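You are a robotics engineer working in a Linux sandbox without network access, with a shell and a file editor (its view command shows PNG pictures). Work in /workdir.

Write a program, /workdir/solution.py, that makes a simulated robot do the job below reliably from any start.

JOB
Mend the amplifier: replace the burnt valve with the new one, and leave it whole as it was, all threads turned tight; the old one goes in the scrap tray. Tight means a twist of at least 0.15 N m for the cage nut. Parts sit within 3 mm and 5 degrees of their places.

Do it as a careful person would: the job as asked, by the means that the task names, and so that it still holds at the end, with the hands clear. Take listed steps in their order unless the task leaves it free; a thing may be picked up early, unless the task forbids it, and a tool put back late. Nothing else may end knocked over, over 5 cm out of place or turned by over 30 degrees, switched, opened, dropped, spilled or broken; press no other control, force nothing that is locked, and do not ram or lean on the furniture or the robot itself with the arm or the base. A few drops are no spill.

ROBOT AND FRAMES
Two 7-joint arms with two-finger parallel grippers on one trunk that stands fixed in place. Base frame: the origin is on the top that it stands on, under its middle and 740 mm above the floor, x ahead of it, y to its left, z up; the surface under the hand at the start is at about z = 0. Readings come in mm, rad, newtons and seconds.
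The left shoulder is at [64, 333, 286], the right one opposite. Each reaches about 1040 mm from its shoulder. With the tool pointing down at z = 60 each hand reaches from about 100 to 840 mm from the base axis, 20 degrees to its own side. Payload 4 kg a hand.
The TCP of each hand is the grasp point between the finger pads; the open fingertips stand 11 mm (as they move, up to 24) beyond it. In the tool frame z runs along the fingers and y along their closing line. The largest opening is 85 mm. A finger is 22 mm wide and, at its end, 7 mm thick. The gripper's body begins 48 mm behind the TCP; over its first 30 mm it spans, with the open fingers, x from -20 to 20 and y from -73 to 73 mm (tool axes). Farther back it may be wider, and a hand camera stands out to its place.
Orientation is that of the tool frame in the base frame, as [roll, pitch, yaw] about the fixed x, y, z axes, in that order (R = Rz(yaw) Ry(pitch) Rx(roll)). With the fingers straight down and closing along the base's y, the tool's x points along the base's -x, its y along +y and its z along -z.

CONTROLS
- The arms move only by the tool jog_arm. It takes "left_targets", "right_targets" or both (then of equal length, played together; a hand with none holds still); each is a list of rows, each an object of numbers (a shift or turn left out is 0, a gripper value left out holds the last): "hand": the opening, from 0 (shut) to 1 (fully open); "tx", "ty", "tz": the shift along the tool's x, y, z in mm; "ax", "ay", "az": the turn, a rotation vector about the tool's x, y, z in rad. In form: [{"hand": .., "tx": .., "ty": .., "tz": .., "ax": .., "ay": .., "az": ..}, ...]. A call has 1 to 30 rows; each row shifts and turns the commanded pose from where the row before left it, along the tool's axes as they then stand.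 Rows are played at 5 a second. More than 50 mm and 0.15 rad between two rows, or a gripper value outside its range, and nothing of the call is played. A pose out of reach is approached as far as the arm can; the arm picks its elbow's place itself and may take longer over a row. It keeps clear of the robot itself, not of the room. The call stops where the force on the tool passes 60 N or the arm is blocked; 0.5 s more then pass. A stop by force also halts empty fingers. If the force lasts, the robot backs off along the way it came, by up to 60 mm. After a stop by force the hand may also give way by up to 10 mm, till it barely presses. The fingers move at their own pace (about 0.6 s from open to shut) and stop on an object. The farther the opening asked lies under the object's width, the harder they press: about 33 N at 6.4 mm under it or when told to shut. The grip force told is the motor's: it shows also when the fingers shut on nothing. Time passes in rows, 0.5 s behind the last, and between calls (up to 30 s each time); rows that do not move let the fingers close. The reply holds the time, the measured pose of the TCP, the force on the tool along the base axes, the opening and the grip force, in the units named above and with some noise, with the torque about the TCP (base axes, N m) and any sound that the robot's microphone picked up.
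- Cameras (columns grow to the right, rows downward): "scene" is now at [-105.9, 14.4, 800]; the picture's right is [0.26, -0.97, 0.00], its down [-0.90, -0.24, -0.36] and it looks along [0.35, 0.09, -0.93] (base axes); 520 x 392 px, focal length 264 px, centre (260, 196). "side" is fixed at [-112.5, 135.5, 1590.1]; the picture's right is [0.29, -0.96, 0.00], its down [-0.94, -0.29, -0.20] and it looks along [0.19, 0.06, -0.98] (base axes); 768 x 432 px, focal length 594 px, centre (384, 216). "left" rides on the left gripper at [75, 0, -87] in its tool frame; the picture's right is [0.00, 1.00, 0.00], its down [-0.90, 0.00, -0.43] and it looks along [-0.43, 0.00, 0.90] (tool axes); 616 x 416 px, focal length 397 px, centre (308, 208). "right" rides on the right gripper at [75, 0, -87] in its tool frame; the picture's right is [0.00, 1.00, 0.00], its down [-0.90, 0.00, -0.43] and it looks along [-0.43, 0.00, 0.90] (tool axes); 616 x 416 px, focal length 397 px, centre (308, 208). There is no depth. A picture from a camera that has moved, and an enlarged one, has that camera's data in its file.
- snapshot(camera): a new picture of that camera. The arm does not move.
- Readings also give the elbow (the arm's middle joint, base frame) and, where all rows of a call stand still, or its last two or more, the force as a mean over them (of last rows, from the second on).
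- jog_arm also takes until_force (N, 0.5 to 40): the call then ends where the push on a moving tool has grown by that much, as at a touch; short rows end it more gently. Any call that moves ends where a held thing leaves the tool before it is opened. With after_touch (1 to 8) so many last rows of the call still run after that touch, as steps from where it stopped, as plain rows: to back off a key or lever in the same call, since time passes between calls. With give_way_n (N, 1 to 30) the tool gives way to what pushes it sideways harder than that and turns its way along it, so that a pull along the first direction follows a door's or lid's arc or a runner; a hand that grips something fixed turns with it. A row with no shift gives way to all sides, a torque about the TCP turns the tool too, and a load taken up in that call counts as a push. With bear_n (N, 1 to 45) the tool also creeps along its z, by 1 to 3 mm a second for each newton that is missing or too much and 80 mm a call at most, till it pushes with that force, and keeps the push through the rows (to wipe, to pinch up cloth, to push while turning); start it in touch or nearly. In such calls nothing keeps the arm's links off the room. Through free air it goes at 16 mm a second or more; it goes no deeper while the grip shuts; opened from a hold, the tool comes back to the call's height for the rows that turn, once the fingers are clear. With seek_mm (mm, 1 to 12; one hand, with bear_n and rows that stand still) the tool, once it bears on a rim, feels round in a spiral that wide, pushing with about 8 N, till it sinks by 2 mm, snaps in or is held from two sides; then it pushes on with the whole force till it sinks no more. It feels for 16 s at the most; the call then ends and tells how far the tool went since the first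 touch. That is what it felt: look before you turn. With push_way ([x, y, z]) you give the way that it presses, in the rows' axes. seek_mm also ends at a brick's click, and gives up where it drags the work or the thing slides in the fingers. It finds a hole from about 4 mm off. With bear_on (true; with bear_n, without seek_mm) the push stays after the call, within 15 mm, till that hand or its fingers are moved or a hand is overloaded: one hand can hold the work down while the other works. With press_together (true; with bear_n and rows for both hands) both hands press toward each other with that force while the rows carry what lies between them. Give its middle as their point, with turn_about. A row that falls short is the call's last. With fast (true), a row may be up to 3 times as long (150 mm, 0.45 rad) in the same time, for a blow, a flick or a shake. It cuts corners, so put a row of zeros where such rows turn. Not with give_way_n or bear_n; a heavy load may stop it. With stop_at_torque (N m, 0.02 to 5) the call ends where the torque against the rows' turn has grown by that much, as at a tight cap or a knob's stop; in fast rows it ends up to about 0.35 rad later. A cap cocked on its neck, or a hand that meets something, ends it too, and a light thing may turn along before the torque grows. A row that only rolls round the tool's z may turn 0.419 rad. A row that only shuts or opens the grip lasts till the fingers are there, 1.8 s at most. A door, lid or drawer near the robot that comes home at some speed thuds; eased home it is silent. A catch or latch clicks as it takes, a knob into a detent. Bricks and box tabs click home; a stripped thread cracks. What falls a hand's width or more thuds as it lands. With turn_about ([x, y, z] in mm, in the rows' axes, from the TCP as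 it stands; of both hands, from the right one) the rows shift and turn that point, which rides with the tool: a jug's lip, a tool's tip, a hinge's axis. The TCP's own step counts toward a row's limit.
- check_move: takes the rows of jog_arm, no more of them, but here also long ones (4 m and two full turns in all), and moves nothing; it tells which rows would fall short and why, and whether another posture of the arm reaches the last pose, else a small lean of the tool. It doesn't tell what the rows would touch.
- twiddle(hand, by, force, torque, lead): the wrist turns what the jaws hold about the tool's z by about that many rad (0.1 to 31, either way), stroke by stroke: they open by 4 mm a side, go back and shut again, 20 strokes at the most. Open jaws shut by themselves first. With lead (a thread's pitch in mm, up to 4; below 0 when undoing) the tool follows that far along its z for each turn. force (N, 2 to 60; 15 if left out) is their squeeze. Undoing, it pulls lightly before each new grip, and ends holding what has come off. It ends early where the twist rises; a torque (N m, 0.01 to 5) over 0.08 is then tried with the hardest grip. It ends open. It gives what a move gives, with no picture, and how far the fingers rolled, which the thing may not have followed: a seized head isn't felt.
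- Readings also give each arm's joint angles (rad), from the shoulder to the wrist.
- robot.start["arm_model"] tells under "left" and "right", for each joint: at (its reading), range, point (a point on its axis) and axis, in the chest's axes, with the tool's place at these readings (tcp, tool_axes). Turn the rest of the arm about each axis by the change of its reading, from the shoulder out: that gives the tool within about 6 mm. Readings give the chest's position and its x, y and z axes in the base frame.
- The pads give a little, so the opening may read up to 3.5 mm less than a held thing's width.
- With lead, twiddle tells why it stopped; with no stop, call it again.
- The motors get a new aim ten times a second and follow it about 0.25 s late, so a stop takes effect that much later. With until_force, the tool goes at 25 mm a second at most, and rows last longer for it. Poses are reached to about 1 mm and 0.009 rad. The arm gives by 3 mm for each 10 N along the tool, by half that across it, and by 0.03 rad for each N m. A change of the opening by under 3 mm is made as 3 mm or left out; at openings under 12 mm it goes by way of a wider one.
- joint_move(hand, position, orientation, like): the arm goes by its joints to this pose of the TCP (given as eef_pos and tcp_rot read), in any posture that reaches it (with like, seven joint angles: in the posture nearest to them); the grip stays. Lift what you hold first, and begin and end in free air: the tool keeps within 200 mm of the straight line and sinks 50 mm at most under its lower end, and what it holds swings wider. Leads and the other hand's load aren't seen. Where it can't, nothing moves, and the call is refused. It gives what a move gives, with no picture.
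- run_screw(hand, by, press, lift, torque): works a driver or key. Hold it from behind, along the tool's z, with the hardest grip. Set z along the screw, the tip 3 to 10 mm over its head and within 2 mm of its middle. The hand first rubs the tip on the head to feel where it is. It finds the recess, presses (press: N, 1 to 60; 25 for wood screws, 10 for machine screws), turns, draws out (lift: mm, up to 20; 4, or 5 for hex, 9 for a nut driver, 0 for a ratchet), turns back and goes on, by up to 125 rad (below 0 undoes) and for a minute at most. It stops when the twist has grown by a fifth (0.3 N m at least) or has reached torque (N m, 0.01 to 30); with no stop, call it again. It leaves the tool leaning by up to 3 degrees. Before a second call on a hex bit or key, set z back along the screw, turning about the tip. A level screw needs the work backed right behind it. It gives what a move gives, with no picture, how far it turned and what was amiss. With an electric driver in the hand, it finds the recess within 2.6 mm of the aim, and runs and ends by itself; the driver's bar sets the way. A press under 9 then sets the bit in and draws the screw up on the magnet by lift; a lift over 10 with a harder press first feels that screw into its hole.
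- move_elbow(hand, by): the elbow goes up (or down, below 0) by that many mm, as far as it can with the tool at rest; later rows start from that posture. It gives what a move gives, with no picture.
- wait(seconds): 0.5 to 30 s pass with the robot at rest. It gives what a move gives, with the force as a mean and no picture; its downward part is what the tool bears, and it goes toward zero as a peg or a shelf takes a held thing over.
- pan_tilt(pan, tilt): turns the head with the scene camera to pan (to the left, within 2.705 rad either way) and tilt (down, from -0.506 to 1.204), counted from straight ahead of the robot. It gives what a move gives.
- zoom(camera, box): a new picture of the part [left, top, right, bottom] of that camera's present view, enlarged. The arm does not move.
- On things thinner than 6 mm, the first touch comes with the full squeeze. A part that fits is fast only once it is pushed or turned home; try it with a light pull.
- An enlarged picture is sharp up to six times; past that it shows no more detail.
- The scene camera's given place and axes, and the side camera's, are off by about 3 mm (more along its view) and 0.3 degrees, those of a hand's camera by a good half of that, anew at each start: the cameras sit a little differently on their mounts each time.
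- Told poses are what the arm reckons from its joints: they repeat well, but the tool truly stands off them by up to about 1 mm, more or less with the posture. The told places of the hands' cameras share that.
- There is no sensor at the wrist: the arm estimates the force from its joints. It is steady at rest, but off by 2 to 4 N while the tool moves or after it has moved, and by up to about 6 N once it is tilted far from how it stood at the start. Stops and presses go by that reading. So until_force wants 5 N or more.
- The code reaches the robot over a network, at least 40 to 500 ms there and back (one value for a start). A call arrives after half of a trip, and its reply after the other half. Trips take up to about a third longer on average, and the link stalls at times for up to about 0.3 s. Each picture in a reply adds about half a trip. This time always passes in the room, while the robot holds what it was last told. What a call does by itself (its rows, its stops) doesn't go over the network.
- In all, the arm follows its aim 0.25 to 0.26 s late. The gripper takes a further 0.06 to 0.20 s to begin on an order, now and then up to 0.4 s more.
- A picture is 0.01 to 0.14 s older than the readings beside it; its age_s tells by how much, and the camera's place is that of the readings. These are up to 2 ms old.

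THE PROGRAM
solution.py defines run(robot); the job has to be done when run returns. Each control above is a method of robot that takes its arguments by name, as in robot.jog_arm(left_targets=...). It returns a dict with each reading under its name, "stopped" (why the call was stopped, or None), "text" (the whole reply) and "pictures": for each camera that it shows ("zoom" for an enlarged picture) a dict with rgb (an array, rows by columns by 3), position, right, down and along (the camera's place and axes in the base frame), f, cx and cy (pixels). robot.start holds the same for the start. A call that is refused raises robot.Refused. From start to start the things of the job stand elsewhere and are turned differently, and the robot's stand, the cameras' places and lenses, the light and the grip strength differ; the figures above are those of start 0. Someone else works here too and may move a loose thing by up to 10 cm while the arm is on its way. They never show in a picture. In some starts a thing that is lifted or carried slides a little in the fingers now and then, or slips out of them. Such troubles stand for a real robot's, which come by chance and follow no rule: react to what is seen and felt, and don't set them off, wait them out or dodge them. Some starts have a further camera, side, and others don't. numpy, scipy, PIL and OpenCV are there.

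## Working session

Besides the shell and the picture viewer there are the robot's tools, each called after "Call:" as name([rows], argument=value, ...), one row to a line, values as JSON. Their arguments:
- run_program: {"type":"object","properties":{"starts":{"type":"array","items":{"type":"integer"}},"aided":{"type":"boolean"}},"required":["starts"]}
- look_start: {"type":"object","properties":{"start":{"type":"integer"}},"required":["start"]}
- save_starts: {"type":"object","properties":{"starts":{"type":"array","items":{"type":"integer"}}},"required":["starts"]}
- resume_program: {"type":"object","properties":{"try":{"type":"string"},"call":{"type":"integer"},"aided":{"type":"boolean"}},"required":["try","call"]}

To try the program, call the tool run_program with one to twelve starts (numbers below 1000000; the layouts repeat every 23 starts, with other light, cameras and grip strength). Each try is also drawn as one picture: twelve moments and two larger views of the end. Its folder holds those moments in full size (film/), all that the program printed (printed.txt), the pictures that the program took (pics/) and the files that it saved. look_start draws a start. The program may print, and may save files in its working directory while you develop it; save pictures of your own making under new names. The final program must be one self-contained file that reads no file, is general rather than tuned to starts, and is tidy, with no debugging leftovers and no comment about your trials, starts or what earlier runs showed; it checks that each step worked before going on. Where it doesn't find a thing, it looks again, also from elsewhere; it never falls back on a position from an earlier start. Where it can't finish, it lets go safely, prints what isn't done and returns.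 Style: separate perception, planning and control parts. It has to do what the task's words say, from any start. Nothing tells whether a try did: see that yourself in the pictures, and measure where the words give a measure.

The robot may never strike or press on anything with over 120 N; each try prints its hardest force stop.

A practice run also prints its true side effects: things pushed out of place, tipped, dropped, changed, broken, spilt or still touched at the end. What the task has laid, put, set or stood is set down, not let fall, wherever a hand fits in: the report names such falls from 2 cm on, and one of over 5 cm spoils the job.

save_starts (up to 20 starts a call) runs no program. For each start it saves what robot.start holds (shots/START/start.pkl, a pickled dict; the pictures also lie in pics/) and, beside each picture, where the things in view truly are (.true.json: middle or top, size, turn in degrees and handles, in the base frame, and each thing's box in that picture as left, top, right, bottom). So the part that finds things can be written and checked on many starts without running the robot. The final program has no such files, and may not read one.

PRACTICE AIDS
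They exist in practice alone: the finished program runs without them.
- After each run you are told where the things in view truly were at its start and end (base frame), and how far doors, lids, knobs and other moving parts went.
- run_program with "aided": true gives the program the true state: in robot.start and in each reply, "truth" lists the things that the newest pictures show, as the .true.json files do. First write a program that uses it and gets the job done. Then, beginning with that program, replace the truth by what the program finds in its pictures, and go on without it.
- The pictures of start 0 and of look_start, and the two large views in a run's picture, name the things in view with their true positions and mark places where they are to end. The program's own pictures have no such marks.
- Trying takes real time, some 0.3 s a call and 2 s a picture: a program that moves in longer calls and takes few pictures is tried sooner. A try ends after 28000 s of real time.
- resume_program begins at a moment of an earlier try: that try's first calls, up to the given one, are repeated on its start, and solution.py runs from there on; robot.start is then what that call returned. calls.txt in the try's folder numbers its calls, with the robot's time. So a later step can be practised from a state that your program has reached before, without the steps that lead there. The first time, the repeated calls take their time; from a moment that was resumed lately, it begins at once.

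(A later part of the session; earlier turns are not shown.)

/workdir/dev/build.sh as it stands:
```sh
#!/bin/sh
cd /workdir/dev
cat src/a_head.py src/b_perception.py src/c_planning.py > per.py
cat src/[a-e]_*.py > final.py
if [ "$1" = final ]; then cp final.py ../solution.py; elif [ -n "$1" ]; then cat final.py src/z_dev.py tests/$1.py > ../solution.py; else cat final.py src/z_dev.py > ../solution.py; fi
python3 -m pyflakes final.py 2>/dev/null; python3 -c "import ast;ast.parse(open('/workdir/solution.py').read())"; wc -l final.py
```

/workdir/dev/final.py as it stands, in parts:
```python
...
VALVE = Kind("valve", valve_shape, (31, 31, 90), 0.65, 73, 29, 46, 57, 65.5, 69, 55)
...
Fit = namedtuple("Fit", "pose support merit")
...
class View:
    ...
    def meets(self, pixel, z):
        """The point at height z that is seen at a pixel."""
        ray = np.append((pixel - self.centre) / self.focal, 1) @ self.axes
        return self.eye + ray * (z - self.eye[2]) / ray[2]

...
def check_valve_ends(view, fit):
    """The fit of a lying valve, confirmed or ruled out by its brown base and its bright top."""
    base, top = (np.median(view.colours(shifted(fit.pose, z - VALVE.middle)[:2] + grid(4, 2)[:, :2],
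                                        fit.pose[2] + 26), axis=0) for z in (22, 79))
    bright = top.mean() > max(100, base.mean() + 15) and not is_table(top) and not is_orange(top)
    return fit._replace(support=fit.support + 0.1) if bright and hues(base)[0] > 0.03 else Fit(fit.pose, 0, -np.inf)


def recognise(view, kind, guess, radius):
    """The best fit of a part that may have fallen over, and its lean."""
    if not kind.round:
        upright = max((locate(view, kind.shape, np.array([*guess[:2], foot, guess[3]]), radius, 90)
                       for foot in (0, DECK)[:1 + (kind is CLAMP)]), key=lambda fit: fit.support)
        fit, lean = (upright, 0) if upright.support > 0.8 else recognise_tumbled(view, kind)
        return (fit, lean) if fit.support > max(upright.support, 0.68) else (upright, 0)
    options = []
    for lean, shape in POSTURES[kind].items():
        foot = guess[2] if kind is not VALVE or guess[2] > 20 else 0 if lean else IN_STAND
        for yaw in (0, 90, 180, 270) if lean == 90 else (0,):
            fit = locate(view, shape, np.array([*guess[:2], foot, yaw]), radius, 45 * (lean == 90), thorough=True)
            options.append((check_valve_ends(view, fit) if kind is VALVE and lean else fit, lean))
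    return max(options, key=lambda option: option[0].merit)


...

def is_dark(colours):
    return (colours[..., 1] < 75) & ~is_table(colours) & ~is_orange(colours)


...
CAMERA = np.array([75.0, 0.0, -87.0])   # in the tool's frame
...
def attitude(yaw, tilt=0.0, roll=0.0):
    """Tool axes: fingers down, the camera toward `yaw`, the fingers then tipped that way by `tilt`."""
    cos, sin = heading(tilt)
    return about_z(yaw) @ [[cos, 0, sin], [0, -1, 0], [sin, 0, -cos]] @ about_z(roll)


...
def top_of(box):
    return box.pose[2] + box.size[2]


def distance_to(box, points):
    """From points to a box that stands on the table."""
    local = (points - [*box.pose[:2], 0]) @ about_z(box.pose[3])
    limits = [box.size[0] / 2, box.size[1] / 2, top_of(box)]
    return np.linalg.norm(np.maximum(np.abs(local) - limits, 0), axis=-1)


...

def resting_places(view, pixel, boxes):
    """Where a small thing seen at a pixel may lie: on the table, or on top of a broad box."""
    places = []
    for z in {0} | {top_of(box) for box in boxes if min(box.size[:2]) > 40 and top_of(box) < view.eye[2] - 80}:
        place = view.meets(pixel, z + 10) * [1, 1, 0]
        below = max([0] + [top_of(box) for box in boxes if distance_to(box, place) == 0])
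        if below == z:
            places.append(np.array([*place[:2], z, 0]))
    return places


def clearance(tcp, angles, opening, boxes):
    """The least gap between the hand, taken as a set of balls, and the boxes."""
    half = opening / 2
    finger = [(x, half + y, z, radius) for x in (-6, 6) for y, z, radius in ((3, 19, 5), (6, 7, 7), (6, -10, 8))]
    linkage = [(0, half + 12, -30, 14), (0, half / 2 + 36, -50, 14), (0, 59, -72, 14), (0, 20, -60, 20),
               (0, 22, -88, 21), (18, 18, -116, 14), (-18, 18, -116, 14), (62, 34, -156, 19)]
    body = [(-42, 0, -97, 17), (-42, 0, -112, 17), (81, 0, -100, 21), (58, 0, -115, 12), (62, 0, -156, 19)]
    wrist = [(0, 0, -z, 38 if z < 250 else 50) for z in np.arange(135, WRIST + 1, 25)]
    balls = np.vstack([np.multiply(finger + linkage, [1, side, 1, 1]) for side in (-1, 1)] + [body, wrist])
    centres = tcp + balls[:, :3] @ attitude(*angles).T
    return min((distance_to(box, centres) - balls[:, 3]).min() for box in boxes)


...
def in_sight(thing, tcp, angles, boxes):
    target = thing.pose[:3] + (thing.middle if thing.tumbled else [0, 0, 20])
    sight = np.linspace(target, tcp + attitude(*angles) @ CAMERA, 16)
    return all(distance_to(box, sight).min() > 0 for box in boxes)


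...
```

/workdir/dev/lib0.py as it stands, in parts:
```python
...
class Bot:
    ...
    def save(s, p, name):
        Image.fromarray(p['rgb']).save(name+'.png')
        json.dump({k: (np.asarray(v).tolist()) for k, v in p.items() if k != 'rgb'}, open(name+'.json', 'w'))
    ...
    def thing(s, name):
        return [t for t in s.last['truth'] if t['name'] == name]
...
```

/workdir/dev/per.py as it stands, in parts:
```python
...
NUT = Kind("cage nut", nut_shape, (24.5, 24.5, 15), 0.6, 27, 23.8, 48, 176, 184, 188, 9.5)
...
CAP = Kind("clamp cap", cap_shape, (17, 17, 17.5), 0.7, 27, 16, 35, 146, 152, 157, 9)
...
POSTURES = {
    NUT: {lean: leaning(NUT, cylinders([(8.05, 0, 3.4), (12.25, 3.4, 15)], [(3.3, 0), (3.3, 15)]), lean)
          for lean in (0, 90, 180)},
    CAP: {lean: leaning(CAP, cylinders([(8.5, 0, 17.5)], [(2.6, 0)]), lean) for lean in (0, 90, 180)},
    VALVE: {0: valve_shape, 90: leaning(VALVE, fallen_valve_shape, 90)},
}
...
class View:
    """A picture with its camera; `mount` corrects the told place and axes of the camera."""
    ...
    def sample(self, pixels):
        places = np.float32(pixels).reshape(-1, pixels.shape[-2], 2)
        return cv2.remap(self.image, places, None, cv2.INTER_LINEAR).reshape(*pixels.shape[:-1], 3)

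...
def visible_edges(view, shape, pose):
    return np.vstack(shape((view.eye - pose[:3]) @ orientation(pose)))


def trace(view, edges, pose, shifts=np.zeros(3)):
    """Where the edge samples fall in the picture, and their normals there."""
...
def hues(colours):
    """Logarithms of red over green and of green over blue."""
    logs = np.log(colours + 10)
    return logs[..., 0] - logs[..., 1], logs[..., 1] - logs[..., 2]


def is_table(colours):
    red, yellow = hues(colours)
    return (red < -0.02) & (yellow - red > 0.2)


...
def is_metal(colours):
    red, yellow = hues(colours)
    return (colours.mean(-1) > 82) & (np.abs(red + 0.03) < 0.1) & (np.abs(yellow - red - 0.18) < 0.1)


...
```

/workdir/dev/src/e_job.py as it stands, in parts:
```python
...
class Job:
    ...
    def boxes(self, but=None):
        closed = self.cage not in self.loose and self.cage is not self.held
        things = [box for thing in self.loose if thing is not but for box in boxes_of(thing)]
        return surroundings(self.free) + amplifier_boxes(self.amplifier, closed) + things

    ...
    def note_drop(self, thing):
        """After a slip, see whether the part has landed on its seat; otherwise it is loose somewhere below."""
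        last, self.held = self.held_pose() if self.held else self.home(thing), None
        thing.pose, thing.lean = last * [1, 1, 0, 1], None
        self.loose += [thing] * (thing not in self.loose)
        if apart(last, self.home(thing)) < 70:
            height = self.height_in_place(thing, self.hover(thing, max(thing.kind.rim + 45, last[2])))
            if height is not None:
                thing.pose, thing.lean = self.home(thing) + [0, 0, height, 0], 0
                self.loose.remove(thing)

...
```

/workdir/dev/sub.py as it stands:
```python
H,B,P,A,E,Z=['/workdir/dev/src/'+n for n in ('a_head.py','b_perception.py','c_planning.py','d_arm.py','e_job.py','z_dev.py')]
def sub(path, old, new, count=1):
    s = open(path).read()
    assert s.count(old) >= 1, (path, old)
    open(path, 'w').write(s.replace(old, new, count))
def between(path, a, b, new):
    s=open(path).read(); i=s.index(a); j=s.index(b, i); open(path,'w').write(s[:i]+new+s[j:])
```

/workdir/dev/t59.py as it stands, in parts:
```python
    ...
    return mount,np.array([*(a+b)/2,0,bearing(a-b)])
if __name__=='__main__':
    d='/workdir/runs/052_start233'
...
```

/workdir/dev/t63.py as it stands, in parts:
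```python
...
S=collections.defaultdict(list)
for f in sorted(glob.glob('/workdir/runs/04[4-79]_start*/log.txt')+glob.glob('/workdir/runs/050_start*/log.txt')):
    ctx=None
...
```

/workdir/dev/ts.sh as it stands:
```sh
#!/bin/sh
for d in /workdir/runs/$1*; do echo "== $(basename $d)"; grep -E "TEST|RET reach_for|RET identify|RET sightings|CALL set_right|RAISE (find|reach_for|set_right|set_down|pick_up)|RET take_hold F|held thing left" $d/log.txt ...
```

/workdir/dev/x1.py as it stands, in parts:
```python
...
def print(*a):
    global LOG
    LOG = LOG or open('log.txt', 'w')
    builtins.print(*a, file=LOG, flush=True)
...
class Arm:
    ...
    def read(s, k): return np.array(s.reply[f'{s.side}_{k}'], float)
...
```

```bash
cd /workdir/dev && ./ts.sh 053 2>&1 | cut -c1-900
```

```text
== 053_start84
[90 0 23.8 48 43.3 0 0 12 ]  l  S L  [176.9 60 23.8 33.8 3.3 -30 0 -10.6]  SR L  [90 0 23.8 48 47.1 0 0 12 ]  [90 0 23.8 48 83.1 0 0 12 ]  l  S L  [ 36 -30 21 31 3.3 0 90 -27.2]  SR L  L  [ 53.2 60 23.8 33.8 61.1 -30 0 2.9]  SR L  [90 0 23.8 48 81 0 0 12 ]  
== 053_start85
[90 0 23.8 48 55.7 0 0 12 ]  l  S L  [187.1 45 21 31 3.6 0 90 -27.1]  SR L  [ 90 60 23.8 33.8 38.7 -30 90 -14 ]  SR L  L  [ 90.5 60 23.8 33.8 42.1 -30 0 4 ]  SR SLIP RAISE set_down Dropped  RAISE set_right Dropped  RAISE pick_up Dropped  l  s  S L  [ 28.7 -30 23.8 33.8 8.9 60 0 -4 ]  SR L  [90 0 23.8 48 53.7 0 0 12 ]  [90 0 23.8 48 92.2 0 0 12 ]  l  S L  [ 41 -45 21 31 3.6 0 90 -25.6]  SR L  [ 90 60 23.8 33.8 97.3 -30 90 -14 ]  SR L  L  [ 90.4 60 23.8 33.8 88.6 -30 0 4 ]  SR L  [90 0 23.8 48 91.6 0 0 12 ]  
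== 053_start86
[90 0 23.8 48 59 0 0 12 ]  l  S L  [ 13 45 21 31 3.6 0 90 -26.5]  SR L  [90 0 23.8 48 62.3 0 0 12 ]  [90 0 23.8 48 92.3 0 0 12 ]  l  S L  [109.5 -45 21 31 3.6 0 90 -24.8]  SR L  L  [180.3 -30 23.8 33.8 93.7 60 0 -1.7]  SR L  [90 0 23.8 48 91.3 0 0 12 ]  
== 053_start87
[90 0 23.8 48 54.3 0 0 12 ]  l  S L  [140.8 60 23.8 33.8 3.3 -30 0 -9.5]  SR L  [90 0 23.8 48 57.9 0 0 12 ]  [90 0 23.8 48 91.8 0 0 12 ]  l  s  S L  [ 15 0 23.8 33.8 9.4 0 180 -28.8]  SR L  [ 90 60 23.8 33.8 92.3 -30 90 -14 ]  SR L  L  [ 90.3 60 23.8 33.8 94.5 -30 0 4 ]  SR L  [90 0 23.8 48 90.7 0 0 12 ]  
== 053_start88
[90 0 23.8 48 48.8 0 0 12 ]  l  S L  RAISE reach_for Unreachable the cage nut lies where the hand cannot get at it RAISE pick_up Unreachable the cage nut lies where the hand cannot get at it 
== 053_start89
[ 90 0 23.8 48 121.5 0 0 12 ]  l  S L  [159.4 60 23.8 33.8 3.3 -30 0 -10.1]  SR L  [ 90 0 23.8 48 122.3 0 0 12 ]  [90 0 23.8 48 45.5 0 0 12 ]  l  s  S L  [114.8 0 21 31 57.9 0 90 -6.7]  SR L  L  [ 75.6 60 23.8 33.8 54.6 -30 0 3.6]  SR L  [90 0 23.8 48 45.4 0 0 12 ]  SLIP l  S L  [ 90 60 23.8 33.8 26.2 -30 90 -14 ]  SR L  L  [104.4 60 23.8 33.8 44.7 -30 0 3.6]  SR L  [90 0 23.8 48 46.4 0 0 12 ]  
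== 053_start90
[90 0 23.8 48 59.4 0 0 12 ]  l  S L  [90 0 23.8 48 69 0 0 12 ]  l  S L  RAISE reach_for Unreachable the cage nut lies where the hand cannot get at it RAISE pick_up Unreachable the cage nut lies where the hand cannot get at it 
== 053_start91
[90 0 23.8 48 49.1 0 0 12 ]  l  S l  l  s  S l  l  s  s  s  S L  RAISE reach_for Unreachable the cage nut lies where the hand cannot get at it RAISE pick_up Unreachable the cage nut lies where the hand cannot get at it 
```

```bash
cd /workdir/dev && grep -E "^REC|CALL reach_for" ../runs/053_start91/log.txt | tail -4 | cut -c1-150; cat > t64.py <<'EOF'
import json, re, sys, numpy as np, cv2
from PIL import Image
from per import *
def load(d,n):
    j=json.load(open(f'{d}/s{n:03d}.json')); j['rgb']=np.array(Image.open(f'{d}/s{n:03d}.png').convert('RGB'))
    return View(j,np.array(j['mount'])),j
if __name__=='__main__':
    tiles=[]
    for s,ns in ((88,(23,28)),(90,(33,38)),(91,(23,None))):
        d=f'/workdir/runs/053_start{s}'
        recs=[(int(m[1]),np.array(m[2].split(),float),float(m[3]),int(m[4])) for m in re.finditer(r'REC pic(\d+) cage nut -> \[(.*?)\] s=(\S+) m=\S+ lean=(\d+)',open(d+'/log.txt').read())]
        for n in ns:
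            n=n or recs[-1][0]
            v,j=load(d,n); im=j['rgb'].copy()
            for k,p,sup,lean in recs:
                if k==n and sup>=0.6:
                    px,_=trace(v,visible_edges(v,POSTURES[NUT][lean],p),p)
                    for q in px: cv2.circle(im,(int(q[0]),int(q[1])),0,(255,0,255),-1)
                    cv2.putText(im,f'z{p[2]:.0f} {sup}',tuple(int(x) for x in px.max(0)),0,0.45,(255,255,0),1)
            cv2.putText(im,f'{s} pic{n}',(4,14),0,0.5,(255,0,0),1); tiles.append(cv2.resize(im,(616,416)))
    Image.fromarray(np.vstack([np.hstack(tiles[0::2]),np.hstack(tiles[1::2])])).save('false_053.png')
EOF
python3 t64.py
```

```text
REC pic54 cage nut -> [ 281.3 -158.9   22.   301.2] s=0.58 m=16 lean=90 truth-fit=[189.7 -85.1 -22. ] tilt 0
REC pic55 cage nut -> [ 265.  -135.8   -0.     8.9] s=0.44 m=-13 lean=90 truth-fit=[ 206.  -108.2    0. ] tilt 0
REC pic56 cage nut -> [ 263.5 -133.6    0.   183.9] s=0.69 m=34 lean=90 truth-fit=[ 207.5 -110.4   -0. ] tilt 0
CALL reach_for (<cage nut [ 263.5 -133.6    0.   183.9] lean=90>, ())
```

View /workdir/dev/false_053.png

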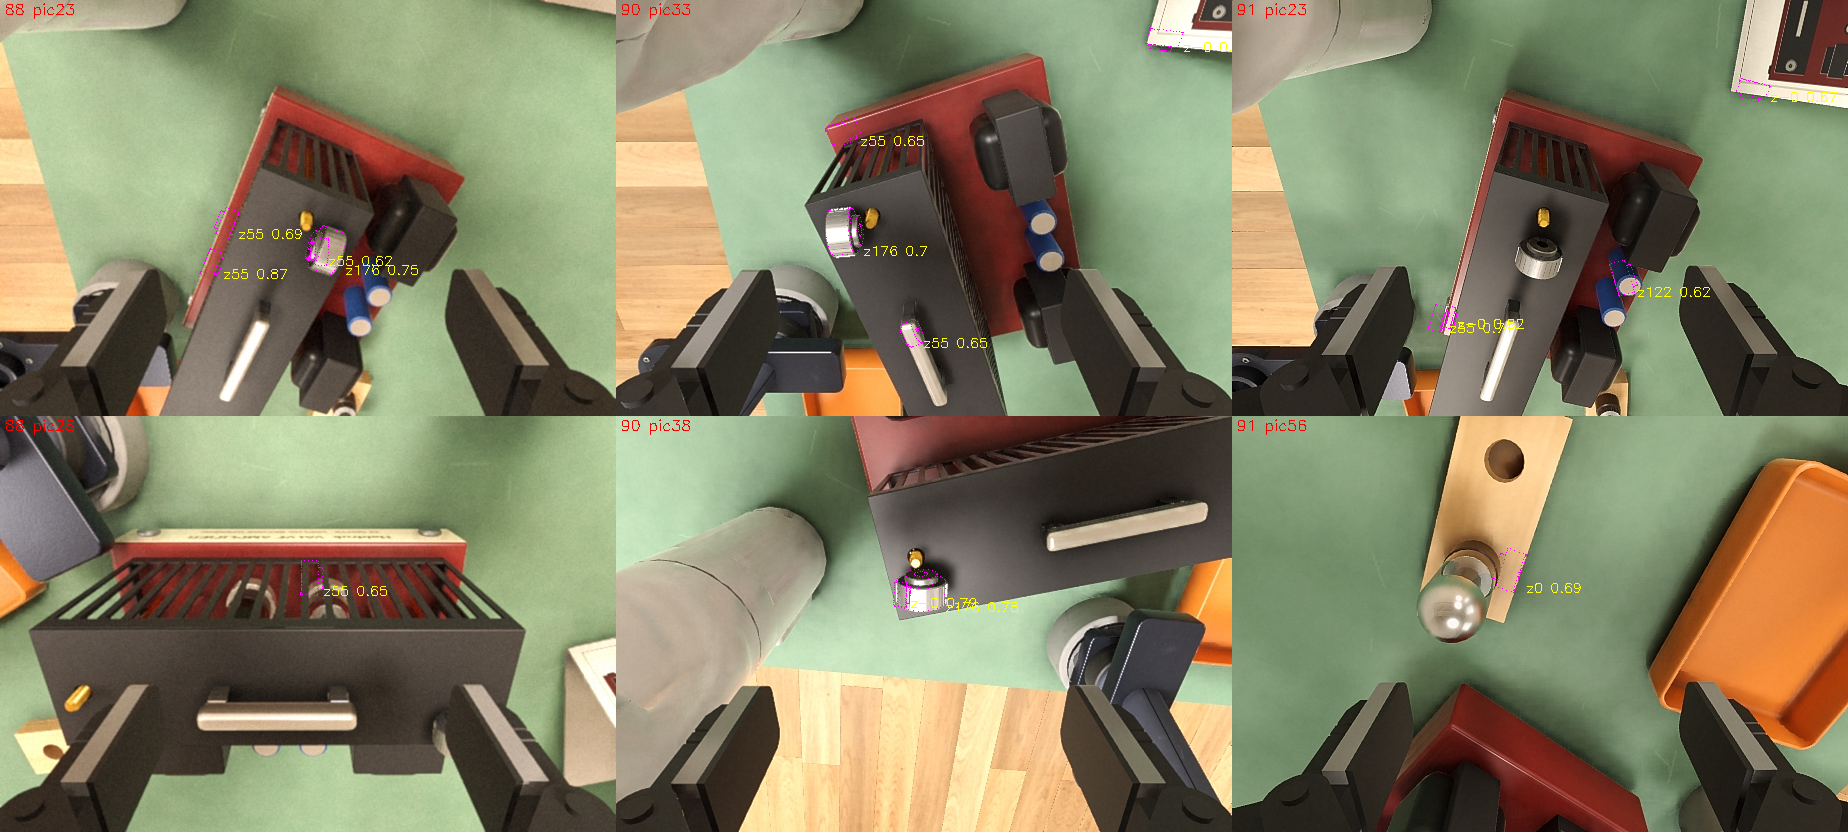

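```bash
cd /workdir/dev && cat > t65.py <<'EOF'
import glob, os, pickle
from t64 import *
data=[]
for f in sorted(glob.glob('/workdir/runs/0[3-5]*_start*/log.txt')):
    d=os.path.dirname(f)
    for m in re.finditer(r'REC pic(\d+) (cage nut|clamp cap) -> \[(.*?)\] s=(\S+) m=\S+ lean=(\d+) truth-fit=\[(.*?)\]',open(f).read()):
        n=int(m[1]); kind=NUT if m[2]=='cage nut' else CAP; p=np.array(m[3].split(),float); sup=float(m[4]); e=np.array(m[6].split(),float)
        if sup<0.5 or not os.path.exists(f'{d}/s{n:03d}.png'): continue
        err=np.hypot(*e[:2]); 
        if 6<err<15: continue
        data.append((d,n,m[2],p,sup,int(m[5]),err<=6 and abs(e[2])<12))
print(len(data),sum(x[-1] for x in data))
out=[]; last=None
for d,n,name,p,sup,lean,ok in data:
    if last!=(d,n): v,j=load(d,n); last=(d,n)
    kind=NUT if name=='cage nut' else CAP
    px,_=trace(v,visible_edges(v,POSTURES[kind][lean],p),p)
    mid=px.mean(0)
    c=v.sample(mid+np.array([0.35,0.6,0.8])[:,None,None]*(px-mid)).reshape(-1,3)
    lo=np.maximum(px.min(0)-8,0).astype(int); hi=(px.max(0)+9).astype(int)
    out.append(dict(d=d,n=n,name=name,p=p,sup=sup,lean=lean,ok=ok,c=c,crop=j['rgb'][lo[1]:hi[1],lo[0]:hi[0]].copy()))
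pickle.dump(out,open('recs.pkl','wb'))
EOF
time python3 t65.py; cat > t66.py <<'EOF'
import pickle, numpy as np
from per import *
np.set_printoptions(precision=2,suppress=True,linewidth=200)
D=pickle.load(open('recs.pkl','rb'))
def feats(c):
    red,yel=hues(c)
    grey=(np.abs(red)<0.13)&(yel>-0.05)&(yel<0.27)&~is_table(c)
    return dict(table=is_table(c).mean(),warm=((red>0.2)|(yel>0.4)).mean(),grey=grey.mean(),brightgrey=(grey&(c.mean(-1)>82)).mean(),metal=is_metal(c).mean())
for name,kind in (('cage nut',NUT),('clamp cap',CAP)):
    for ok in (True,False):
        F=[feats(x['c']) for x in D if x['name']==name and x['ok']==ok and x['sup']>=kind.support]
        print(name,ok,len(F))
        for k in F[0]: print('   ',k,np.percentile([f[k] for f in F],[0,1,3,10,25,50,75,90,97,99,100]))
EOF
python3 t66.py
```

```text
1020 311
cage nut True 278
    table [0.   0.   0.   0.03 0.1  0.17 0.25 0.68 0.75 0.78 0.81]
    warm [0.   0.   0.   0.   0.   0.   0.   0.   0.04 0.09 0.41]
    grey [0.19 0.22 0.25 0.32 0.7  0.81 0.89 0.94 0.99 1.   1.  ]
    brightgrey [0.02 0.18 0.21 0.28 0.47 0.74 0.77 0.81 0.86 0.9  0.94]
    metal [0.   0.01 0.02 0.35 0.47 0.74 0.78 0.84 0.93 0.94 0.98]
cage nut False 429
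    table [0.   0.   0.   0.   0.   0.05 0.36 0.66 0.89 0.99 1.  ]
    warm [0.   0.   0.   0.   0.   0.04 0.5  0.98 1.   1.   1.  ]
    grey [0.   0.   0.   0.   0.   0.17 0.7  0.95 1.   1.   1.  ]
    brightgrey [0.   0.   0.   0.   0.   0.   0.34 0.9  0.99 1.   1.  ]
    metal [0.   0.   0.   0.   0.   0.02 0.5  0.91 0.99 1.   1.  ]
clamp cap True 28
    table [0.   0.   0.   0.01 0.04 0.13 0.15 0.19 0.21 0.23 0.24]
    warm [0. 0. 0. 0. 0. 0. 0. 0. 0. 0. 0.]
    grey [0.76 0.77 0.79 0.81 0.85 0.87 0.96 0.99 1.   1.   1.  ]
    brightgrey [0.76 0.77 0.79 0.81 0.85 0.87 0.96 0.99 1.   1.   1.  ]
    metal [0.   0.04 0.11 0.3  0.95 0.98 0.99 1.   1.   1.   1.  ]
clamp cap False 12
    table [0.   0.   0.   0.   0.   0.07 0.21 0.57 0.77 0.83 0.86]
    warm [0.   0.   0.   0.   0.   0.01 0.8  1.   1.   1.   1.  ]
    grey [0.   0.   0.   0.   0.11 0.34 0.72 0.79 0.84 0.86 0.87]
    brightgrey [0.   0.   0.   0.   0.11 0.32 0.7  0.73 0.78 0.79 0.8 ]
    metal [0.   0.   0.   0.   0.11 0.41 0.82 0.87 0.88 0.88 0.88]
real	0m15.215s
user	0m12.604s
sys	0m1.322s
```

```bash
cd /workdir/dev && python3 - <<'EOF'
from sub import *
sub(B, '''def recognise(view, kind, guess, radius):
''', '''def check_grey(view, shape, fit):
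    """The fit of a nut or cap, ruled out if next to nothing inside its outline is grey."""
    outline = trace(view, visible_edges(view, shape, fit.pose), fit.pose)[0]
    middle = outline.mean(0)
    inside = view.sample(middle + np.array([0.35, 0.6, 0.8])[:, None, None] * (outline - middle))
    return fit if is_grey(inside).mean() > 0.12 else Fit(fit.pose, 0, -np.inf)


def recognise(view, kind, guess, radius):
''')
sub(B, '''            options.append((check_valve_ends(view, fit) if kind is VALVE and lean else fit, lean))
''', '''            if kind is not VALVE:
                fit = check_grey(view, shape, fit)
            options.append((check_valve_ends(view, fit) if kind is VALVE and lean else fit, lean))
''')
sub(B, '''def is_dark(colours):
''', '''def is_grey(colours):
    red, yellow = hues(colours)
    return (np.abs(red) < 0.13) & (yellow > -0.05) & (yellow < 0.27) & ~is_table(colours)


def is_dark(colours):
''')
between(P, 'def resting_places(view, pixel, boxes):', 'def clearance(tcp', '''def broad(boxes):
    return [box for box in boxes if min(box.size[:2]) > 40]


def level_under(place, boxes):
    """The height of the table or of the highest box at a place."""
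    return max([0] + [top_of(box) for box in boxes if distance_to(box, place[:3] * [1, 1, 0]) == 0])


def clear_sight(point, eye, boxes):
    return all(distance_to(box, np.linspace(point, eye, 16)).min() > 0 for box in boxes)


def resting_places(view, pixel, boxes):
    """Where a small thing seen at a pixel may lie: on the table, or on top of a broad box."""
    places = []
    for z in {0} | {top_of(box) for box in broad(boxes) if top_of(box) < view.eye[2] - 80}:
        place = view.meets(pixel, z + 10)
        if level_under(place, boxes) == z and clear_sight(place + [0, 0, 10], view.eye, broad(boxes)):
            places.append(np.array([*place[:2], z, 0]))
    return places


''')
sub(P, '''    sight = np.linspace(target, tcp + attitude(*angles) @ CAMERA, 16)
    return all(distance_to(box, sight).min() > 0 for box in boxes)
''', '''    return clear_sight(target, tcp + attitude(*angles) @ CAMERA, boxes)
''')
sub(E, '''        thing.pose, thing.lean = last * [1, 1, 0, 1], None
        self.loose += [thing] * (thing not in self.loose)
''', '''        level = level_under(last, broad(self.boxes(but=thing))) if thing.kind in (NUT, CAP) else 0
        thing.pose, thing.lean = np.array([*last[:2], level, last[3]]), None
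        self.loose += [thing] * (thing not in self.loose)
''')
EOF
./build.sh offstud; awk 'length>120' final.py; grep -n "def resting_places" -B 14 -A 14 final.py | cut -d- -f2- | cut -c1-125; grep -n "def take_off" -A 14 src/e_job.py | cut -d- -f2-
```

```text
1836 final.py

def broad(boxes):
    return [box for box in boxes if min(box.size[:2]) > 40]


def level_under(place, boxes):
    """The height of the table or of the highest box at a place."""
    return max([0] + [top_of(box) for box in boxes if distance_to(box, place[:3] * [1, 1, 0]) == 0])


def clear_sight(point, eye, boxes):
    return all(distance_to(box, np.linspace(point, eye, 16)).min() > 0 for box in boxes)


763:def resting_places(view, pixel, boxes):
    """Where a small thing seen at a pixel may lie: on the table, or on top of a broad box."""
    places = []
    for z in {0} | {top_of(box) for box in broad(boxes) if top_of(box) < view.eye[2] - 80}:
        place = view.meets(pixel, z + 10)
        if level_under(place, boxes) == z and clear_sight(place + [0, 0, 10], view.eye, broad(boxes)):
            places.append(np.array([*place[:2], z, 0]))
    return places


def clearance(tcp, angles, opening, boxes):
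    """The least gap between the hand, taken as a set of balls, and the boxes."""
    half = opening / 2
    finger = [(x, half + y, z, radius) for x in (-6, 6) for y, z, radius in ((3, 19, 5), (6, 7, 7), (6, -10, 8))]
    linkage = [(0, half + 12, -30, 14), (0, half / 2 + 36, -50, 14), (0, 59, -72, 14), (0, 20, -60, 20),
464:    def take_off(self, part):
        """Take a part off and park it. If it falls into a tight corner, it waits there until more is clear."""
        try:
            self.deliver(part, self.set_down)
        except Unreachable:
            if part.pose[2] > 1:
                raise
            return
        if not self.seen_in_place(part, 6):
            part.lean = None
            self.find(part)

    def scrap_burnt_valve(self):
        valve = self.burnt_valve
        self.arm.unwind()
```

Call:
run_program(starts=[88,90,91,92,93,94,95,96,97,98], aided=true)

```text
start 88: the program ran to its end; ended at 983 s after 484 calls; force stops 0; side effects: none; picture: runs/054_start88/film.png
truly, at the start (base frame, mm): amplifier chassis middle [202.0, 85.0, 94.0], turned -114.0 degrees; valve cage middle [162.0, 102.0, 128.0], turned -114.0 degrees; new valve middle [246.0, -141.0, 55.0], turned 164.0 degrees; cage nut middle [201.0, 190.0, 184.0], turned -114.0 degrees; cage nut middle [124.0, 14.0, 184.0], turned -114.0 degrees; scrap tray top [31.0, -180.0, 2.0], turned -84.0 degrees; valve stand middle [238.0, -170.0, 11.0], turned -106.0 degrees
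truly, at the end (base frame, mm): amplifier chassis middle [202.0, 85.0, 94.0], turned -114.0 degrees; valve cage middle [162.0, 102.0, 127.0], turned -114.0 degrees; new valve middle [246.0, -141.0, 55.0], turned 164.0 degrees; cage nut middle [201.0, 190.0, 183.0], turned -80.0 degrees; cage nut middle [124.0, 14.0, 183.0], turned -12.0 degrees; scrap tray top [31.0, -180.0, 2.0], turned -84.0 degrees; valve stand middle [238.0, -170.0, 11.0], turned -106.0 degrees; amplifier leaflet middle [458.0, 509.0, 133.0], turned -99.0 degrees; scrap tray middle [31.0, -180.0, 18.0], turned -84.0 degrees
The amplifier is mended.

start 90: the program ran to its end; ended at 962 s after 354 calls; force stops 0; side effects: none; picture: runs/054_start90/film.png
truly, at the start (base frame, mm): amplifier chassis middle [192.0, 120.0, 94.0], turned -72.0 degrees; valve cage middle [151.0, 107.0, 128.0], turned -72.0 degrees; new valve middle [179.0, -135.0, 55.0], turned -170.0 degrees; cage nut middle [122.0, 198.0, 184.0], turned -72.0 degrees; cage nut middle [180.0, 15.0, 184.0], turned -72.0 degrees; scrap tray top [61.0, -152.0, 2.0], turned -91.0 degrees; valve stand middle [184.0, -165.0, 11.0], turned -80.0 degrees
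truly, at the end (base frame, mm): amplifier chassis middle [192.0, 120.0, 94.0], turned -72.0 degrees; valve cage middle [151.0, 107.0, 127.0], turned -72.0 degrees; new valve middle [179.0, -135.0, 55.0], turned -170.0 degrees; cage nut middle [122.0, 198.0, 183.0], turned 76.0 degrees; cage nut middle [180.0, 15.0, 183.0], turned 69.0 degrees; scrap tray top [61.0, -152.0, 2.0], turned -91.0 degrees; valve stand middle [184.0, -165.0, 11.0], turned -80.0 degrees; scrap tray middle [61.0, -152.0, 18.0], turned -91.0 degrees; amplifier leaflet middle [452.0, 480.0, 133.0], turned -94.0 degrees
The amplifier is mended.

start 91: the program ran to its end; ended at 690 s after 298 calls; force stops 0; side effects: none; picture: runs/054_start91/film.png
truly, at the start (base frame, mm): amplifier chassis middle [214.0, 108.0, 94.0], turned -107.0 degrees; valve cage middle [173.0, 120.0, 128.0], turned -107.0 degrees; new valve middle [285.0, -131.0, 55.0], turned -176.0 degrees; cage nut middle [201.0, 212.0, 184.0], turned -107.0 degrees; cage nut middle [145.0, 28.0, 184.0], turned -107.0 degrees; scrap tray top [90.0, -175.0, 2.0], turned -87.0 degrees; valve stand middle [287.0, -161.0, 11.0], turned -86.0 degrees; amplifier leaflet middle [464.0, 467.0, 133.0], turned -89.0 degrees
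truly, at the end (base frame, mm): amplifier chassis middle [214.0, 108.0, 94.0], turned -107.0 degrees; valve cage middle [173.0, 120.0, 127.0], turned -107.0 degrees; new valve middle [285.0, -131.0, 55.0], turned -176.0 degrees; cage nut middle [201.0, 212.0, 183.0], turned 58.0 degrees; cage nut middle [145.0, 28.0, 183.0], turned -42.0 degrees; scrap tray top [90.0, -175.0, 2.0], turned -87.0 degrees; valve stand middle [287.0, -161.0, 11.0], turned -86.0 degrees; scrap tray middle [90.0, -175.0, 18.0], turned -87.0 degrees; amplifier leaflet middle [464.0, 467.0, 133.0], turned -89.0 degrees
The amplifier is mended.

start 92: the program ran to its end; ended at 773 s after 333 calls; force stops 0; side effects: none; picture: runs/054_start92/film.png
truly, at the start (base frame, mm): amplifier chassis middle [186.0, 109.0, 94.0], turned -88.0 degrees; valve cage middle [143.0, 107.0, 128.0], turned -88.0 degrees; new valve middle [175.0, -76.0, 55.0], turned -180.0 degrees; cage nut middle [140.0, 203.0, 184.0], turned -88.0 degrees; cage nut middle [146.0, 11.0, 184.0], turned -88.0 degrees; scrap tray top [30.0, -151.0, 2.0], turned -95.0 degrees; amplifier leaflet middle [426.0, 497.0, 133.0], turned -105.0 degrees; valve stand middle [175.0, -106.0, 11.0], turned -90.0 degrees
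truly, at the end (base frame, mm): amplifier chassis middle [186.0, 109.0, 94.0], turned -88.0 degrees; valve cage middle [143.0, 107.0, 128.0], turned -88.0 degrees; new valve middle [180.0, -82.0, 55.0], turned 174.0 degrees; cage nut middle [140.0, 203.0, 184.0], turned -25.0 degrees; cage nut middle [188.0, -31.0, 12.0], turned -158.0 degrees; scrap tray top [30.0, -151.0, 2.0], turned -95.0 degrees; valve stand middle [175.0, -107.0, 11.0], turned -90.0 degrees; amplifier leaflet middle [426.0, 497.0, 133.0], turned -105.0 degrees; scrap tray middle [30.0, -151.0, 18.0], turned -95.0 degrees
Stopped: the cage nut lies where the hand cannot get at it. Not done: put back a cage nut.

start 93: the program ran to its end; ended at 782 s after 338 calls; force stops 0; side effects: none; picture: runs/054_start93/film.png
truly, at the start (base frame, mm): amplifier chassis middle [240.0, 167.0, 94.0], turned -93.0 degrees; valve cage middle [197.0, 170.0, 128.0], turned -93.0 degrees; good valve middle [199.0, 198.0, 102.0], turned -93.0 degrees; new valve middle [244.0, -89.0, 55.0], turned -171.0 degrees; cage nut middle [203.0, 266.0, 184.0], turned -93.0 degrees; cage nut middle [192.0, 74.0, 184.0], turned -93.0 degrees; burnt valve middle [196.0, 142.0, 102.0], turned -93.0 degrees; scrap tray top [56.0, -156.0, 2.0], turned -108.0 degrees; amplifier leaflet middle [498.0, 432.0, 133.0], turned -95.0 degrees; valve stand middle [249.0, -118.0, 11.0], turned -81.0 degrees
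truly, at the end (base frame, mm): amplifier chassis middle [240.0, 167.0, 94.0], turned -93.0 degrees; valve cage middle [197.0, 170.0, 128.0], turned -93.0 degrees; good valve middle [199.0, 198.0, 102.0], turned -93.0 degrees; new valve middle [244.0, -89.0, 55.0], turned -171.0 degrees; cage nut middle [203.0, 266.0, 183.0], turned 123.0 degrees; cage nut middle [192.0, 74.0, 183.0], turned 19.0 degrees; burnt valve middle [196.0, 142.0, 102.0], turned -93.0 degrees; scrap tray top [56.0, -156.0, 2.0], turned -108.0 degrees; valve stand middle [249.0, -118.0, 11.0], turned -81.0 degrees; scrap tray middle [56.0, -156.0, 18.0], turned -108.0 degrees
The amplifier is mended.

start 94: the program ran to its end; ended at 735 s after 311 calls; force stops 0; side effects: none; picture: runs/054_start94/film.png
truly, at the start (base frame, mm): amplifier chassis middle [229.0, 157.0, 94.0], turned -97.0 degrees; valve cage middle [186.0, 162.0, 128.0], turned -97.0 degrees; new valve middle [313.0, -66.0, 55.0], turned 156.0 degrees; cage nut middle [197.0, 257.0, 184.0], turned -97.0 degrees; cage nut middle [175.0, 67.0, 184.0], turned -97.0 degrees; scrap tray top [137.0, -133.0, 2.0], turned -67.0 degrees; valve stand middle [301.0, -93.0, 11.0], turned -114.0 degrees; amplifier leaflet middle [490.0, 528.0, 133.0], turned -91.0 degrees; scrap tray middle [137.0, -133.0, 18.0], turned -67.0 degrees
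truly, at the end (base frame, mm): amplifier chassis middle [229.0, 157.0, 94.0], turned -97.0 degrees; valve cage middle [186.0, 162.0, 128.0], turned -97.0 degrees; new valve middle [313.0, -66.0, 55.0], turned 156.0 degrees; cage nut middle [197.0, 257.0, 183.0], turned 18.0 degrees; cage nut middle [174.0, 88.0, 188.0], turned -1.0 degrees; burnt valve middle [183.0, 134.0, 102.0], turned -97.0 degrees; scrap tray top [137.0, -133.0, 2.0], turned -67.0 degrees; valve stand middle [301.0, -93.0, 11.0], turned -114.0 degrees; scrap tray middle [137.0, -133.0, 18.0], turned -67.0 degrees; amplifier leaflet middle [490.0, 528.0, 133.0], turned -91.0 degrees
Stopped: the cage nut lies where the hand cannot get at it. Not done: put back a cage nut.

start 95: the program ran to its end; ended at 893 s after 388 calls; force stops 0; side effects: none; picture: runs/054_start95/film.png
truly, at the start (base frame, mm): amplifier chassis middle [218.0, 158.0, 94.0], turned -91.0 degrees; valve cage middle [175.0, 158.0, 128.0], turned -91.0 degrees; new valve middle [317.0, -95.0, 55.0], turned -150.0 degrees; cage nut middle [177.0, 254.0, 184.0], turned -91.0 degrees; cage nut middle [174.0, 62.0, 184.0], turned -91.0 degrees; scrap tray top [154.0, -98.0, 2.0], turned -108.0 degrees; valve stand middle [332.0, -121.0, 11.0], turned -60.0 degrees; scrap tray middle [154.0, -98.0, 18.0], turned -108.0 degrees; amplifier leaflet middle [481.0, 378.0, 133.0], turned -100.0 degrees
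truly, at the end (base frame, mm): amplifier chassis middle [219.0, 158.0, 94.0], turned -91.0 degrees; valve cage middle [176.0, 158.0, 127.0], turned -91.0 degrees; new valve middle [317.0, -95.0, 55.0], turned -150.0 degrees; cage nut middle [177.0, 254.0, 183.0], turned 19.0 degrees; cage nut middle [174.0, 62.0, 183.0], turned 158.0 degrees; scrap tray top [154.0, -98.0, 2.0], turned -108.0 degrees; valve stand middle [332.0, -121.0, 11.0], turned -60.0 degrees; scrap tray middle [154.0, -98.0, 18.0], turned -108.0 degrees
The amplifier is mended.

start 96: the program ran to its end; ended at 528 s after 164 calls; force stops 0; side effects: none; picture: runs/054_start96/film.png
truly, at the start (base frame, mm): amplifier chassis middle [236.0, 142.0, 94.0], turned -86.0 degrees; valve cage middle [193.0, 139.0, 128.0], turned -86.0 degrees; new valve middle [208.0, -51.0, 55.0], turned -142.0 degrees; cage nut middle [186.0, 235.0, 184.0], turned -86.0 degrees; cage nut middle [200.0, 43.0, 184.0], turned -86.0 degrees; scrap tray top [40.0, -165.0, 2.0], turned -66.0 degrees; valve stand middle [226.0, -74.0, 11.0], turned -52.0 degrees
truly, at the end (base frame, mm): amplifier chassis middle [236.0, 142.0, 94.0], turned -86.0 degrees; valve cage middle [193.0, 139.0, 128.0], turned -86.0 degrees; new valve middle [208.0, -51.0, 55.0], turned -142.0 degrees; cage nut middle [471.0, -244.0, 8.0], turned 90.0 degrees; cage nut middle [208.0, 61.0, 188.0], turned 146.0 degrees; scrap tray top [40.0, -165.0, 2.0], turned -66.0 degrees; valve stand middle [226.0, -74.0, 11.0], turned -52.0 degrees; scrap tray middle [40.0, -165.0, 18.0], turned -66.0 degrees; amplifier leaflet middle [479.0, 481.0, 133.0], turned -89.0 degrees
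Stopped: the cage nut lies where the hand cannot get at it. Not done: put back a cage nut; put back a cage nut.

start 97: the program ran to its end; ended at 860 s after 354 calls; force stops 0; side effects: none; picture: runs/054_start97/film.png
truly, at the start (base frame, mm): amplifier chassis middle [249.0, 149.0, 94.0], turned -102.0 degrees; valve cage middle [207.0, 158.0, 128.0], turned -102.0 degrees; new valve middle [260.0, -56.0, 55.0], turned -159.0 degrees; cage nut middle [227.0, 252.0, 184.0], turned -102.0 degrees; cage nut middle [187.0, 64.0, 184.0], turned -102.0 degrees; scrap tray top [72.0, -178.0, 2.0], turned -101.0 degrees; amplifier leaflet middle [500.0, 464.0, 133.0], turned -91.0 degrees
truly, at the end (base frame, mm): amplifier chassis middle [249.0, 149.0, 94.0], turned -102.0 degrees; valve cage middle [207.0, 158.0, 128.0], turned -102.0 degrees; new valve middle [260.0, -56.0, 55.0], turned -159.0 degrees; cage nut middle [227.0, 252.0, 183.0], turned 46.0 degrees; cage nut middle [188.0, 64.0, 183.0], turned 13.0 degrees; scrap tray top [72.0, -178.0, 2.0], turned -101.0 degrees; valve stand middle [270.0, -84.0, 11.0], turned -69.0 degrees; scrap tray middle [72.0, -178.0, 18.0], turned -101.0 degrees
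The amplifier is mended.

start 98: the program ran to its end; ended at 970 s after 380 calls; force stops 0; side effects: none; picture: runs/054_start98/film.png
truly, at the start (base frame, mm): amplifier chassis middle [236.0, 134.0, 94.0], turned -68.0 degrees; valve cage middle [196.0, 118.0, 128.0], turned -68.0 degrees; new valve middle [271.0, -79.0, 55.0], turned 152.0 degrees; cage nut middle [160.0, 207.0, 184.0], turned -68.0 degrees; cage nut middle [232.0, 29.0, 184.0], turned -68.0 degrees; scrap tray top [64.0, -166.0, 2.0], turned -59.0 degrees; valve stand middle [257.0, -105.0, 11.0], turned -118.0 degrees
truly, at the end (base frame, mm): amplifier chassis middle [236.0, 134.0, 94.0], turned -68.0 degrees; valve cage middle [196.0, 118.0, 127.0], turned -68.0 degrees; new valve middle [271.0, -79.0, 55.0], turned 152.0 degrees; cage nut middle [160.0, 207.0, 183.0], turned -56.0 degrees; cage nut middle [232.0, 29.0, 183.0], turned 147.0 degrees; scrap tray top [64.0, -166.0, 2.0], turned -59.0 degrees; valve stand middle [257.0, -105.0, 11.0], turned -118.0 degrees; scrap tray middle [64.0, -166.0, 18.0], turned -59.0 degrees; amplifier leaflet middle [465.0, 556.0, 133.0], turned -77.0 degrees
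The amplifier is mended.
```

```bash
cd /workdir/dev && for s in 92 94 96; do echo "=== $s"; f=../runs/054_start$s/log.txt; n=$(grep -n INJECT $f | tail -1 | cut -d: -f1); sed -n "$n,\$p" $f | grep -E "^(INJECT|CALL (reach_for|find|set_right|note_drop)|RET (reach_for|sightings|take_hold|identify)|RAISE reach|REC)|stopped|fall short" | cut -c1-200 | sed -e 's/ F=.*q=\[[^]]*\]*//' | awk '/check_move/{c++; if(c>4) next} {print}' | tail -28; done
```

```text
=== 92
INJECT [ 0.9 -3.6] [147.1   8.1 188.1   1.9]
CALL note_drop (<cage nut [ 469.4 -244.9    0.    -0. ] lean=0>)
CALL find (<cage nut [146.1  11.7 176.   91.9] lean=None>)
REC pic70 cage nut -> [134.7  -6.8 176.    0. ] s=0.27 m=-32 lean=0 truth-fit=[  53.3  -24.2 -180. ] tilt 90
REC pic71 cage nut -> [128.    8.5 176.    2.7] s=0.24 m=-42 lean=90 truth-fit=[  60.   -39.5 -180. ] tilt 90
REC pic72 cage nut -> [150.4  -8.5 176.  139. ] s=0.52 m=5 lean=90 truth-fit=[  37.6  -22.5 -180. ] tilt 90
RET identify False 
REC pic73 cage nut -> [ 188.3 -142.1   22.   262.6] s=0.61 m=23 lean=90 truth-fit=[ -0.3 111.1 -26. ] tilt 90
REC pic73 cage nut -> [232.3 115.6 122.   -0. ] s=0.35 m=-15 lean=0 truth-fit=[-92.3  87.4  54. ] tilt 0
REC pic73 cage nut -> [ 176.9 -107.1   22.     4.4] s=0.78 m=58 lean=90 truth-fit=[ 11.1  76.1 -26. ] tilt 90
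REC pic73 cage nut -> [233.   99.6 122.   86.2] s=0.55 m=8 lean=90 truth-fit=[-93.  103.4  54. ] tilt 0
REC pic73 cage nut -> [ 183.  -124.4   22.    81.8] s=0.78 m=43 lean=90 truth-fit=[  5.   93.4 -26. ] tilt 90
REC pic74 cage nut -> [ 172.9 -109.4   22.   184. ] s=0.61 m=19 lean=90 truth-fit=[ 15.1  78.4 -26. ] tilt 90
REC pic75 cage nut -> [ 186.7 -122.8   22.   120.1] s=0.54 m=6 lean=90 truth-fit=[  1.3  91.8 -26. ] tilt 90
REC pic76 cage nut -> [ 191.3 -131.6   22.     0. ] s=0.26 m=-34 lean=0 truth-fit=[ -3.3 100.6 -26. ] tilt 90
REC pic77 cage nut -> [233.2  99.6 122.   85.7] s=0.49 m=-2 lean=90 truth-fit=[-93.2 103.4  54. ] tilt 0
RET sightings (([ 172.9 -109.4   22.   184. ] s=0.61, 90)) 
REC pic78 cage nut -> [166.4 -89.6  22.  265.5] s=0.46 m=-7 lean=90 truth-fit=[ 21.6  58.6 -26. ] tilt 90
REC pic79 cage nut -> [180.8 -89.8  22.    0. ] s=0.41 m=-13 lean=0 truth-fit=[  7.2  58.8 -26. ] tilt 90
REC pic80 cage nut -> [164.6 -95.   22.  285.6] s=0.62 m=21 lean=90 truth-fit=[ 23.4  64.  -26. ] tilt 90
RET identify True 
CALL reach_for (<cage nut [164.6 -95.   22.  285.6] lean=90>, ())
RAISE reach_for Unreachable the cage nut lies where the hand cannot get at it
=== 94
RET sightings () 
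REC pic70 cage nut -> [311.5 165.9 122.  279.6] s=0.49 m=-2 lean=90 truth-fit=[-114.5   91.1   54. ] tilt 0
REC pic70 cage nut -> [301.4 141.4 122.  105.3] s=0.48 m=-4 lean=90 truth-fit=[-127.4  -53.4   54. ] tilt 90
RET sightings () 
REC pic71 cage nut -> [273.9 -65.3  -0.  273.3] s=0.66 m=32 lean=90 truth-fit=[-99.9 153.3 176. ] tilt 90
REC pic71 cage nut -> [273.7 -65.3  -0.  272.7] s=0.63 m=26 lean=90 truth-fit=[-99.7 153.3 176. ] tilt 90
REC pic72 cage nut -> [274.9 -64.9  -0.  275.2] s=0.58 m=16 lean=90 truth-fit=[-100.9  152.9  176. ] tilt 90
REC pic73 cage nut -> [274.9 -64.9   0.  275.4] s=0.57 m=14 lean=90 truth-fit=[-100.9  152.9  176. ] tilt 90
RET sightings () 
RET sightings () 
RET sightings () 
REC pic76 cage nut -> [131.4  51.1  55.   -0.3] s=0.68 m=37 lean=90 truth-fit=[ 42.6  36.9 121. ] tilt 90
REC pic76 cage nut -> [157.9 249.   55.  -22.5] s=0.62 m=22 lean=90 truth-fit=[ 39.1   8.  121. ] tilt 0
REC pic76 cage nut -> [147.1 185.7  55.   -5.5] s=0.78 m=57 lean=90 truth-fit=[ 49.9  71.3 121. ] tilt 0
REC pic76 cage nut -> [142.7 147.1  55.   -7.4] s=0.77 m=55 lean=90 truth-fit=[ 31.3 -59.1 121. ] tilt 90
REC pic76 cage nut -> [138.2 107.7  55.   -6.9] s=0.77 m=56 lean=90 truth-fit=[ 35.8 -19.7 121. ] tilt 90
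REC pic76 cage nut -> [134.5  76.3  55.   -8.5] s=0.74 m=48 lean=90 truth-fit=[ 39.5  11.7 121. ] tilt 90
REC pic76 cage nut -> [252.9 128.8 122.  106.2] s=0.62 m=21 lean=90 truth-fit=[-78.9 -40.8  54. ] tilt 90
REC pic76 cage nut -> [196.7 139.2 176.  165.2] s=0.38 m=-19 lean=90 truth-fit=[-22.7 -51.2   0. ] tilt 90
REC pic77 cage nut -> [153.  185.3  55.  -33.2] s=0.64 m=26 lean=90 truth-fit=[ 44.   71.7 121. ] tilt 0
REC pic78 cage nut -> [146.6 112.1  55.  288.3] s=0.53 m=5 lean=90 truth-fit=[ 27.4 -24.1 121. ] tilt 90
REC pic79 cage nut -> [149.1 151.7  55.  133.1] s=0.66 m=32 lean=90 truth-fit=[ 24.9 -63.7 121. ] tilt 90
REC pic80 cage nut -> [134.5  76.6  55.   -8.1] s=0.60 m=20 lean=90 truth-fit=[ 39.5  11.4 121. ] tilt 90
RET sightings (([149.1 151.7  55.  133.1] s=0.66, 90), ([153.  185.3  55.  -33.2] s=0.64, 90)) 
REC pic81 cage nut -> [162.1 137.3  55.   43.7] s=0.80 m=54 lean=90 truth-fit=[ 11.9 -49.3 121. ] tilt 90
RET identify True 
CALL reach_for (<cage nut [162.1 137.3  55.   43.7] lean=90>, ())
RAISE reach_for Unreachable the cage nut lies where the hand cannot get at it
=== 96
INJECT [1.5 2.9] [ 201.1   46.   187.  -167. ]
CALL note_drop (<cage nut [ 367.1 -200.1   -0.     8.7] lean=0>)
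CALL find (<cage nut [199.7  43.  176.  -85.9] lean=None>)
REC pic23 cage nut -> [206.3  23.7 176.    8.6] s=0.66 m=27 lean=90 truth-fit=[ 1.7 37.3 -5. ] tilt 90
RET identify True 
REC pic26 cage nut -> [209.7  10.7 176.    6.7] s=0.76 m=45 lean=90 truth-fit=[-1.7 50.3 -5. ] tilt 90
RET identify True 
CALL reach_for (<cage nut [209.7  10.7 176.    6.7] lean=90>, ())
RET reach_for Grasp[  6.7 -45.   23.8  33.8   3.6  45.    0.  -10.6] 
CALL find (<cage nut [209.7  10.7 176.    6.7] lean=90>)
REC pic28 cage nut -> [158.   -0.7  -0.  273.5] s=0.71 m=43 lean=90 truth-fit=[ 50.   61.7 171. ] tilt 90
RET identify True 
REC pic29 cage nut -> [164.8  17.6  55.  204.4] s=0.75 m=52 lean=90 truth-fit=[ 43.2  43.4 116. ] tilt 90
RET identify True 
CALL reach_for (<cage nut [164.8  17.6  55.  204.4] lean=90>, ())
RAISE reach_for Unreachable the cage nut lies where the hand cannot get at it
```

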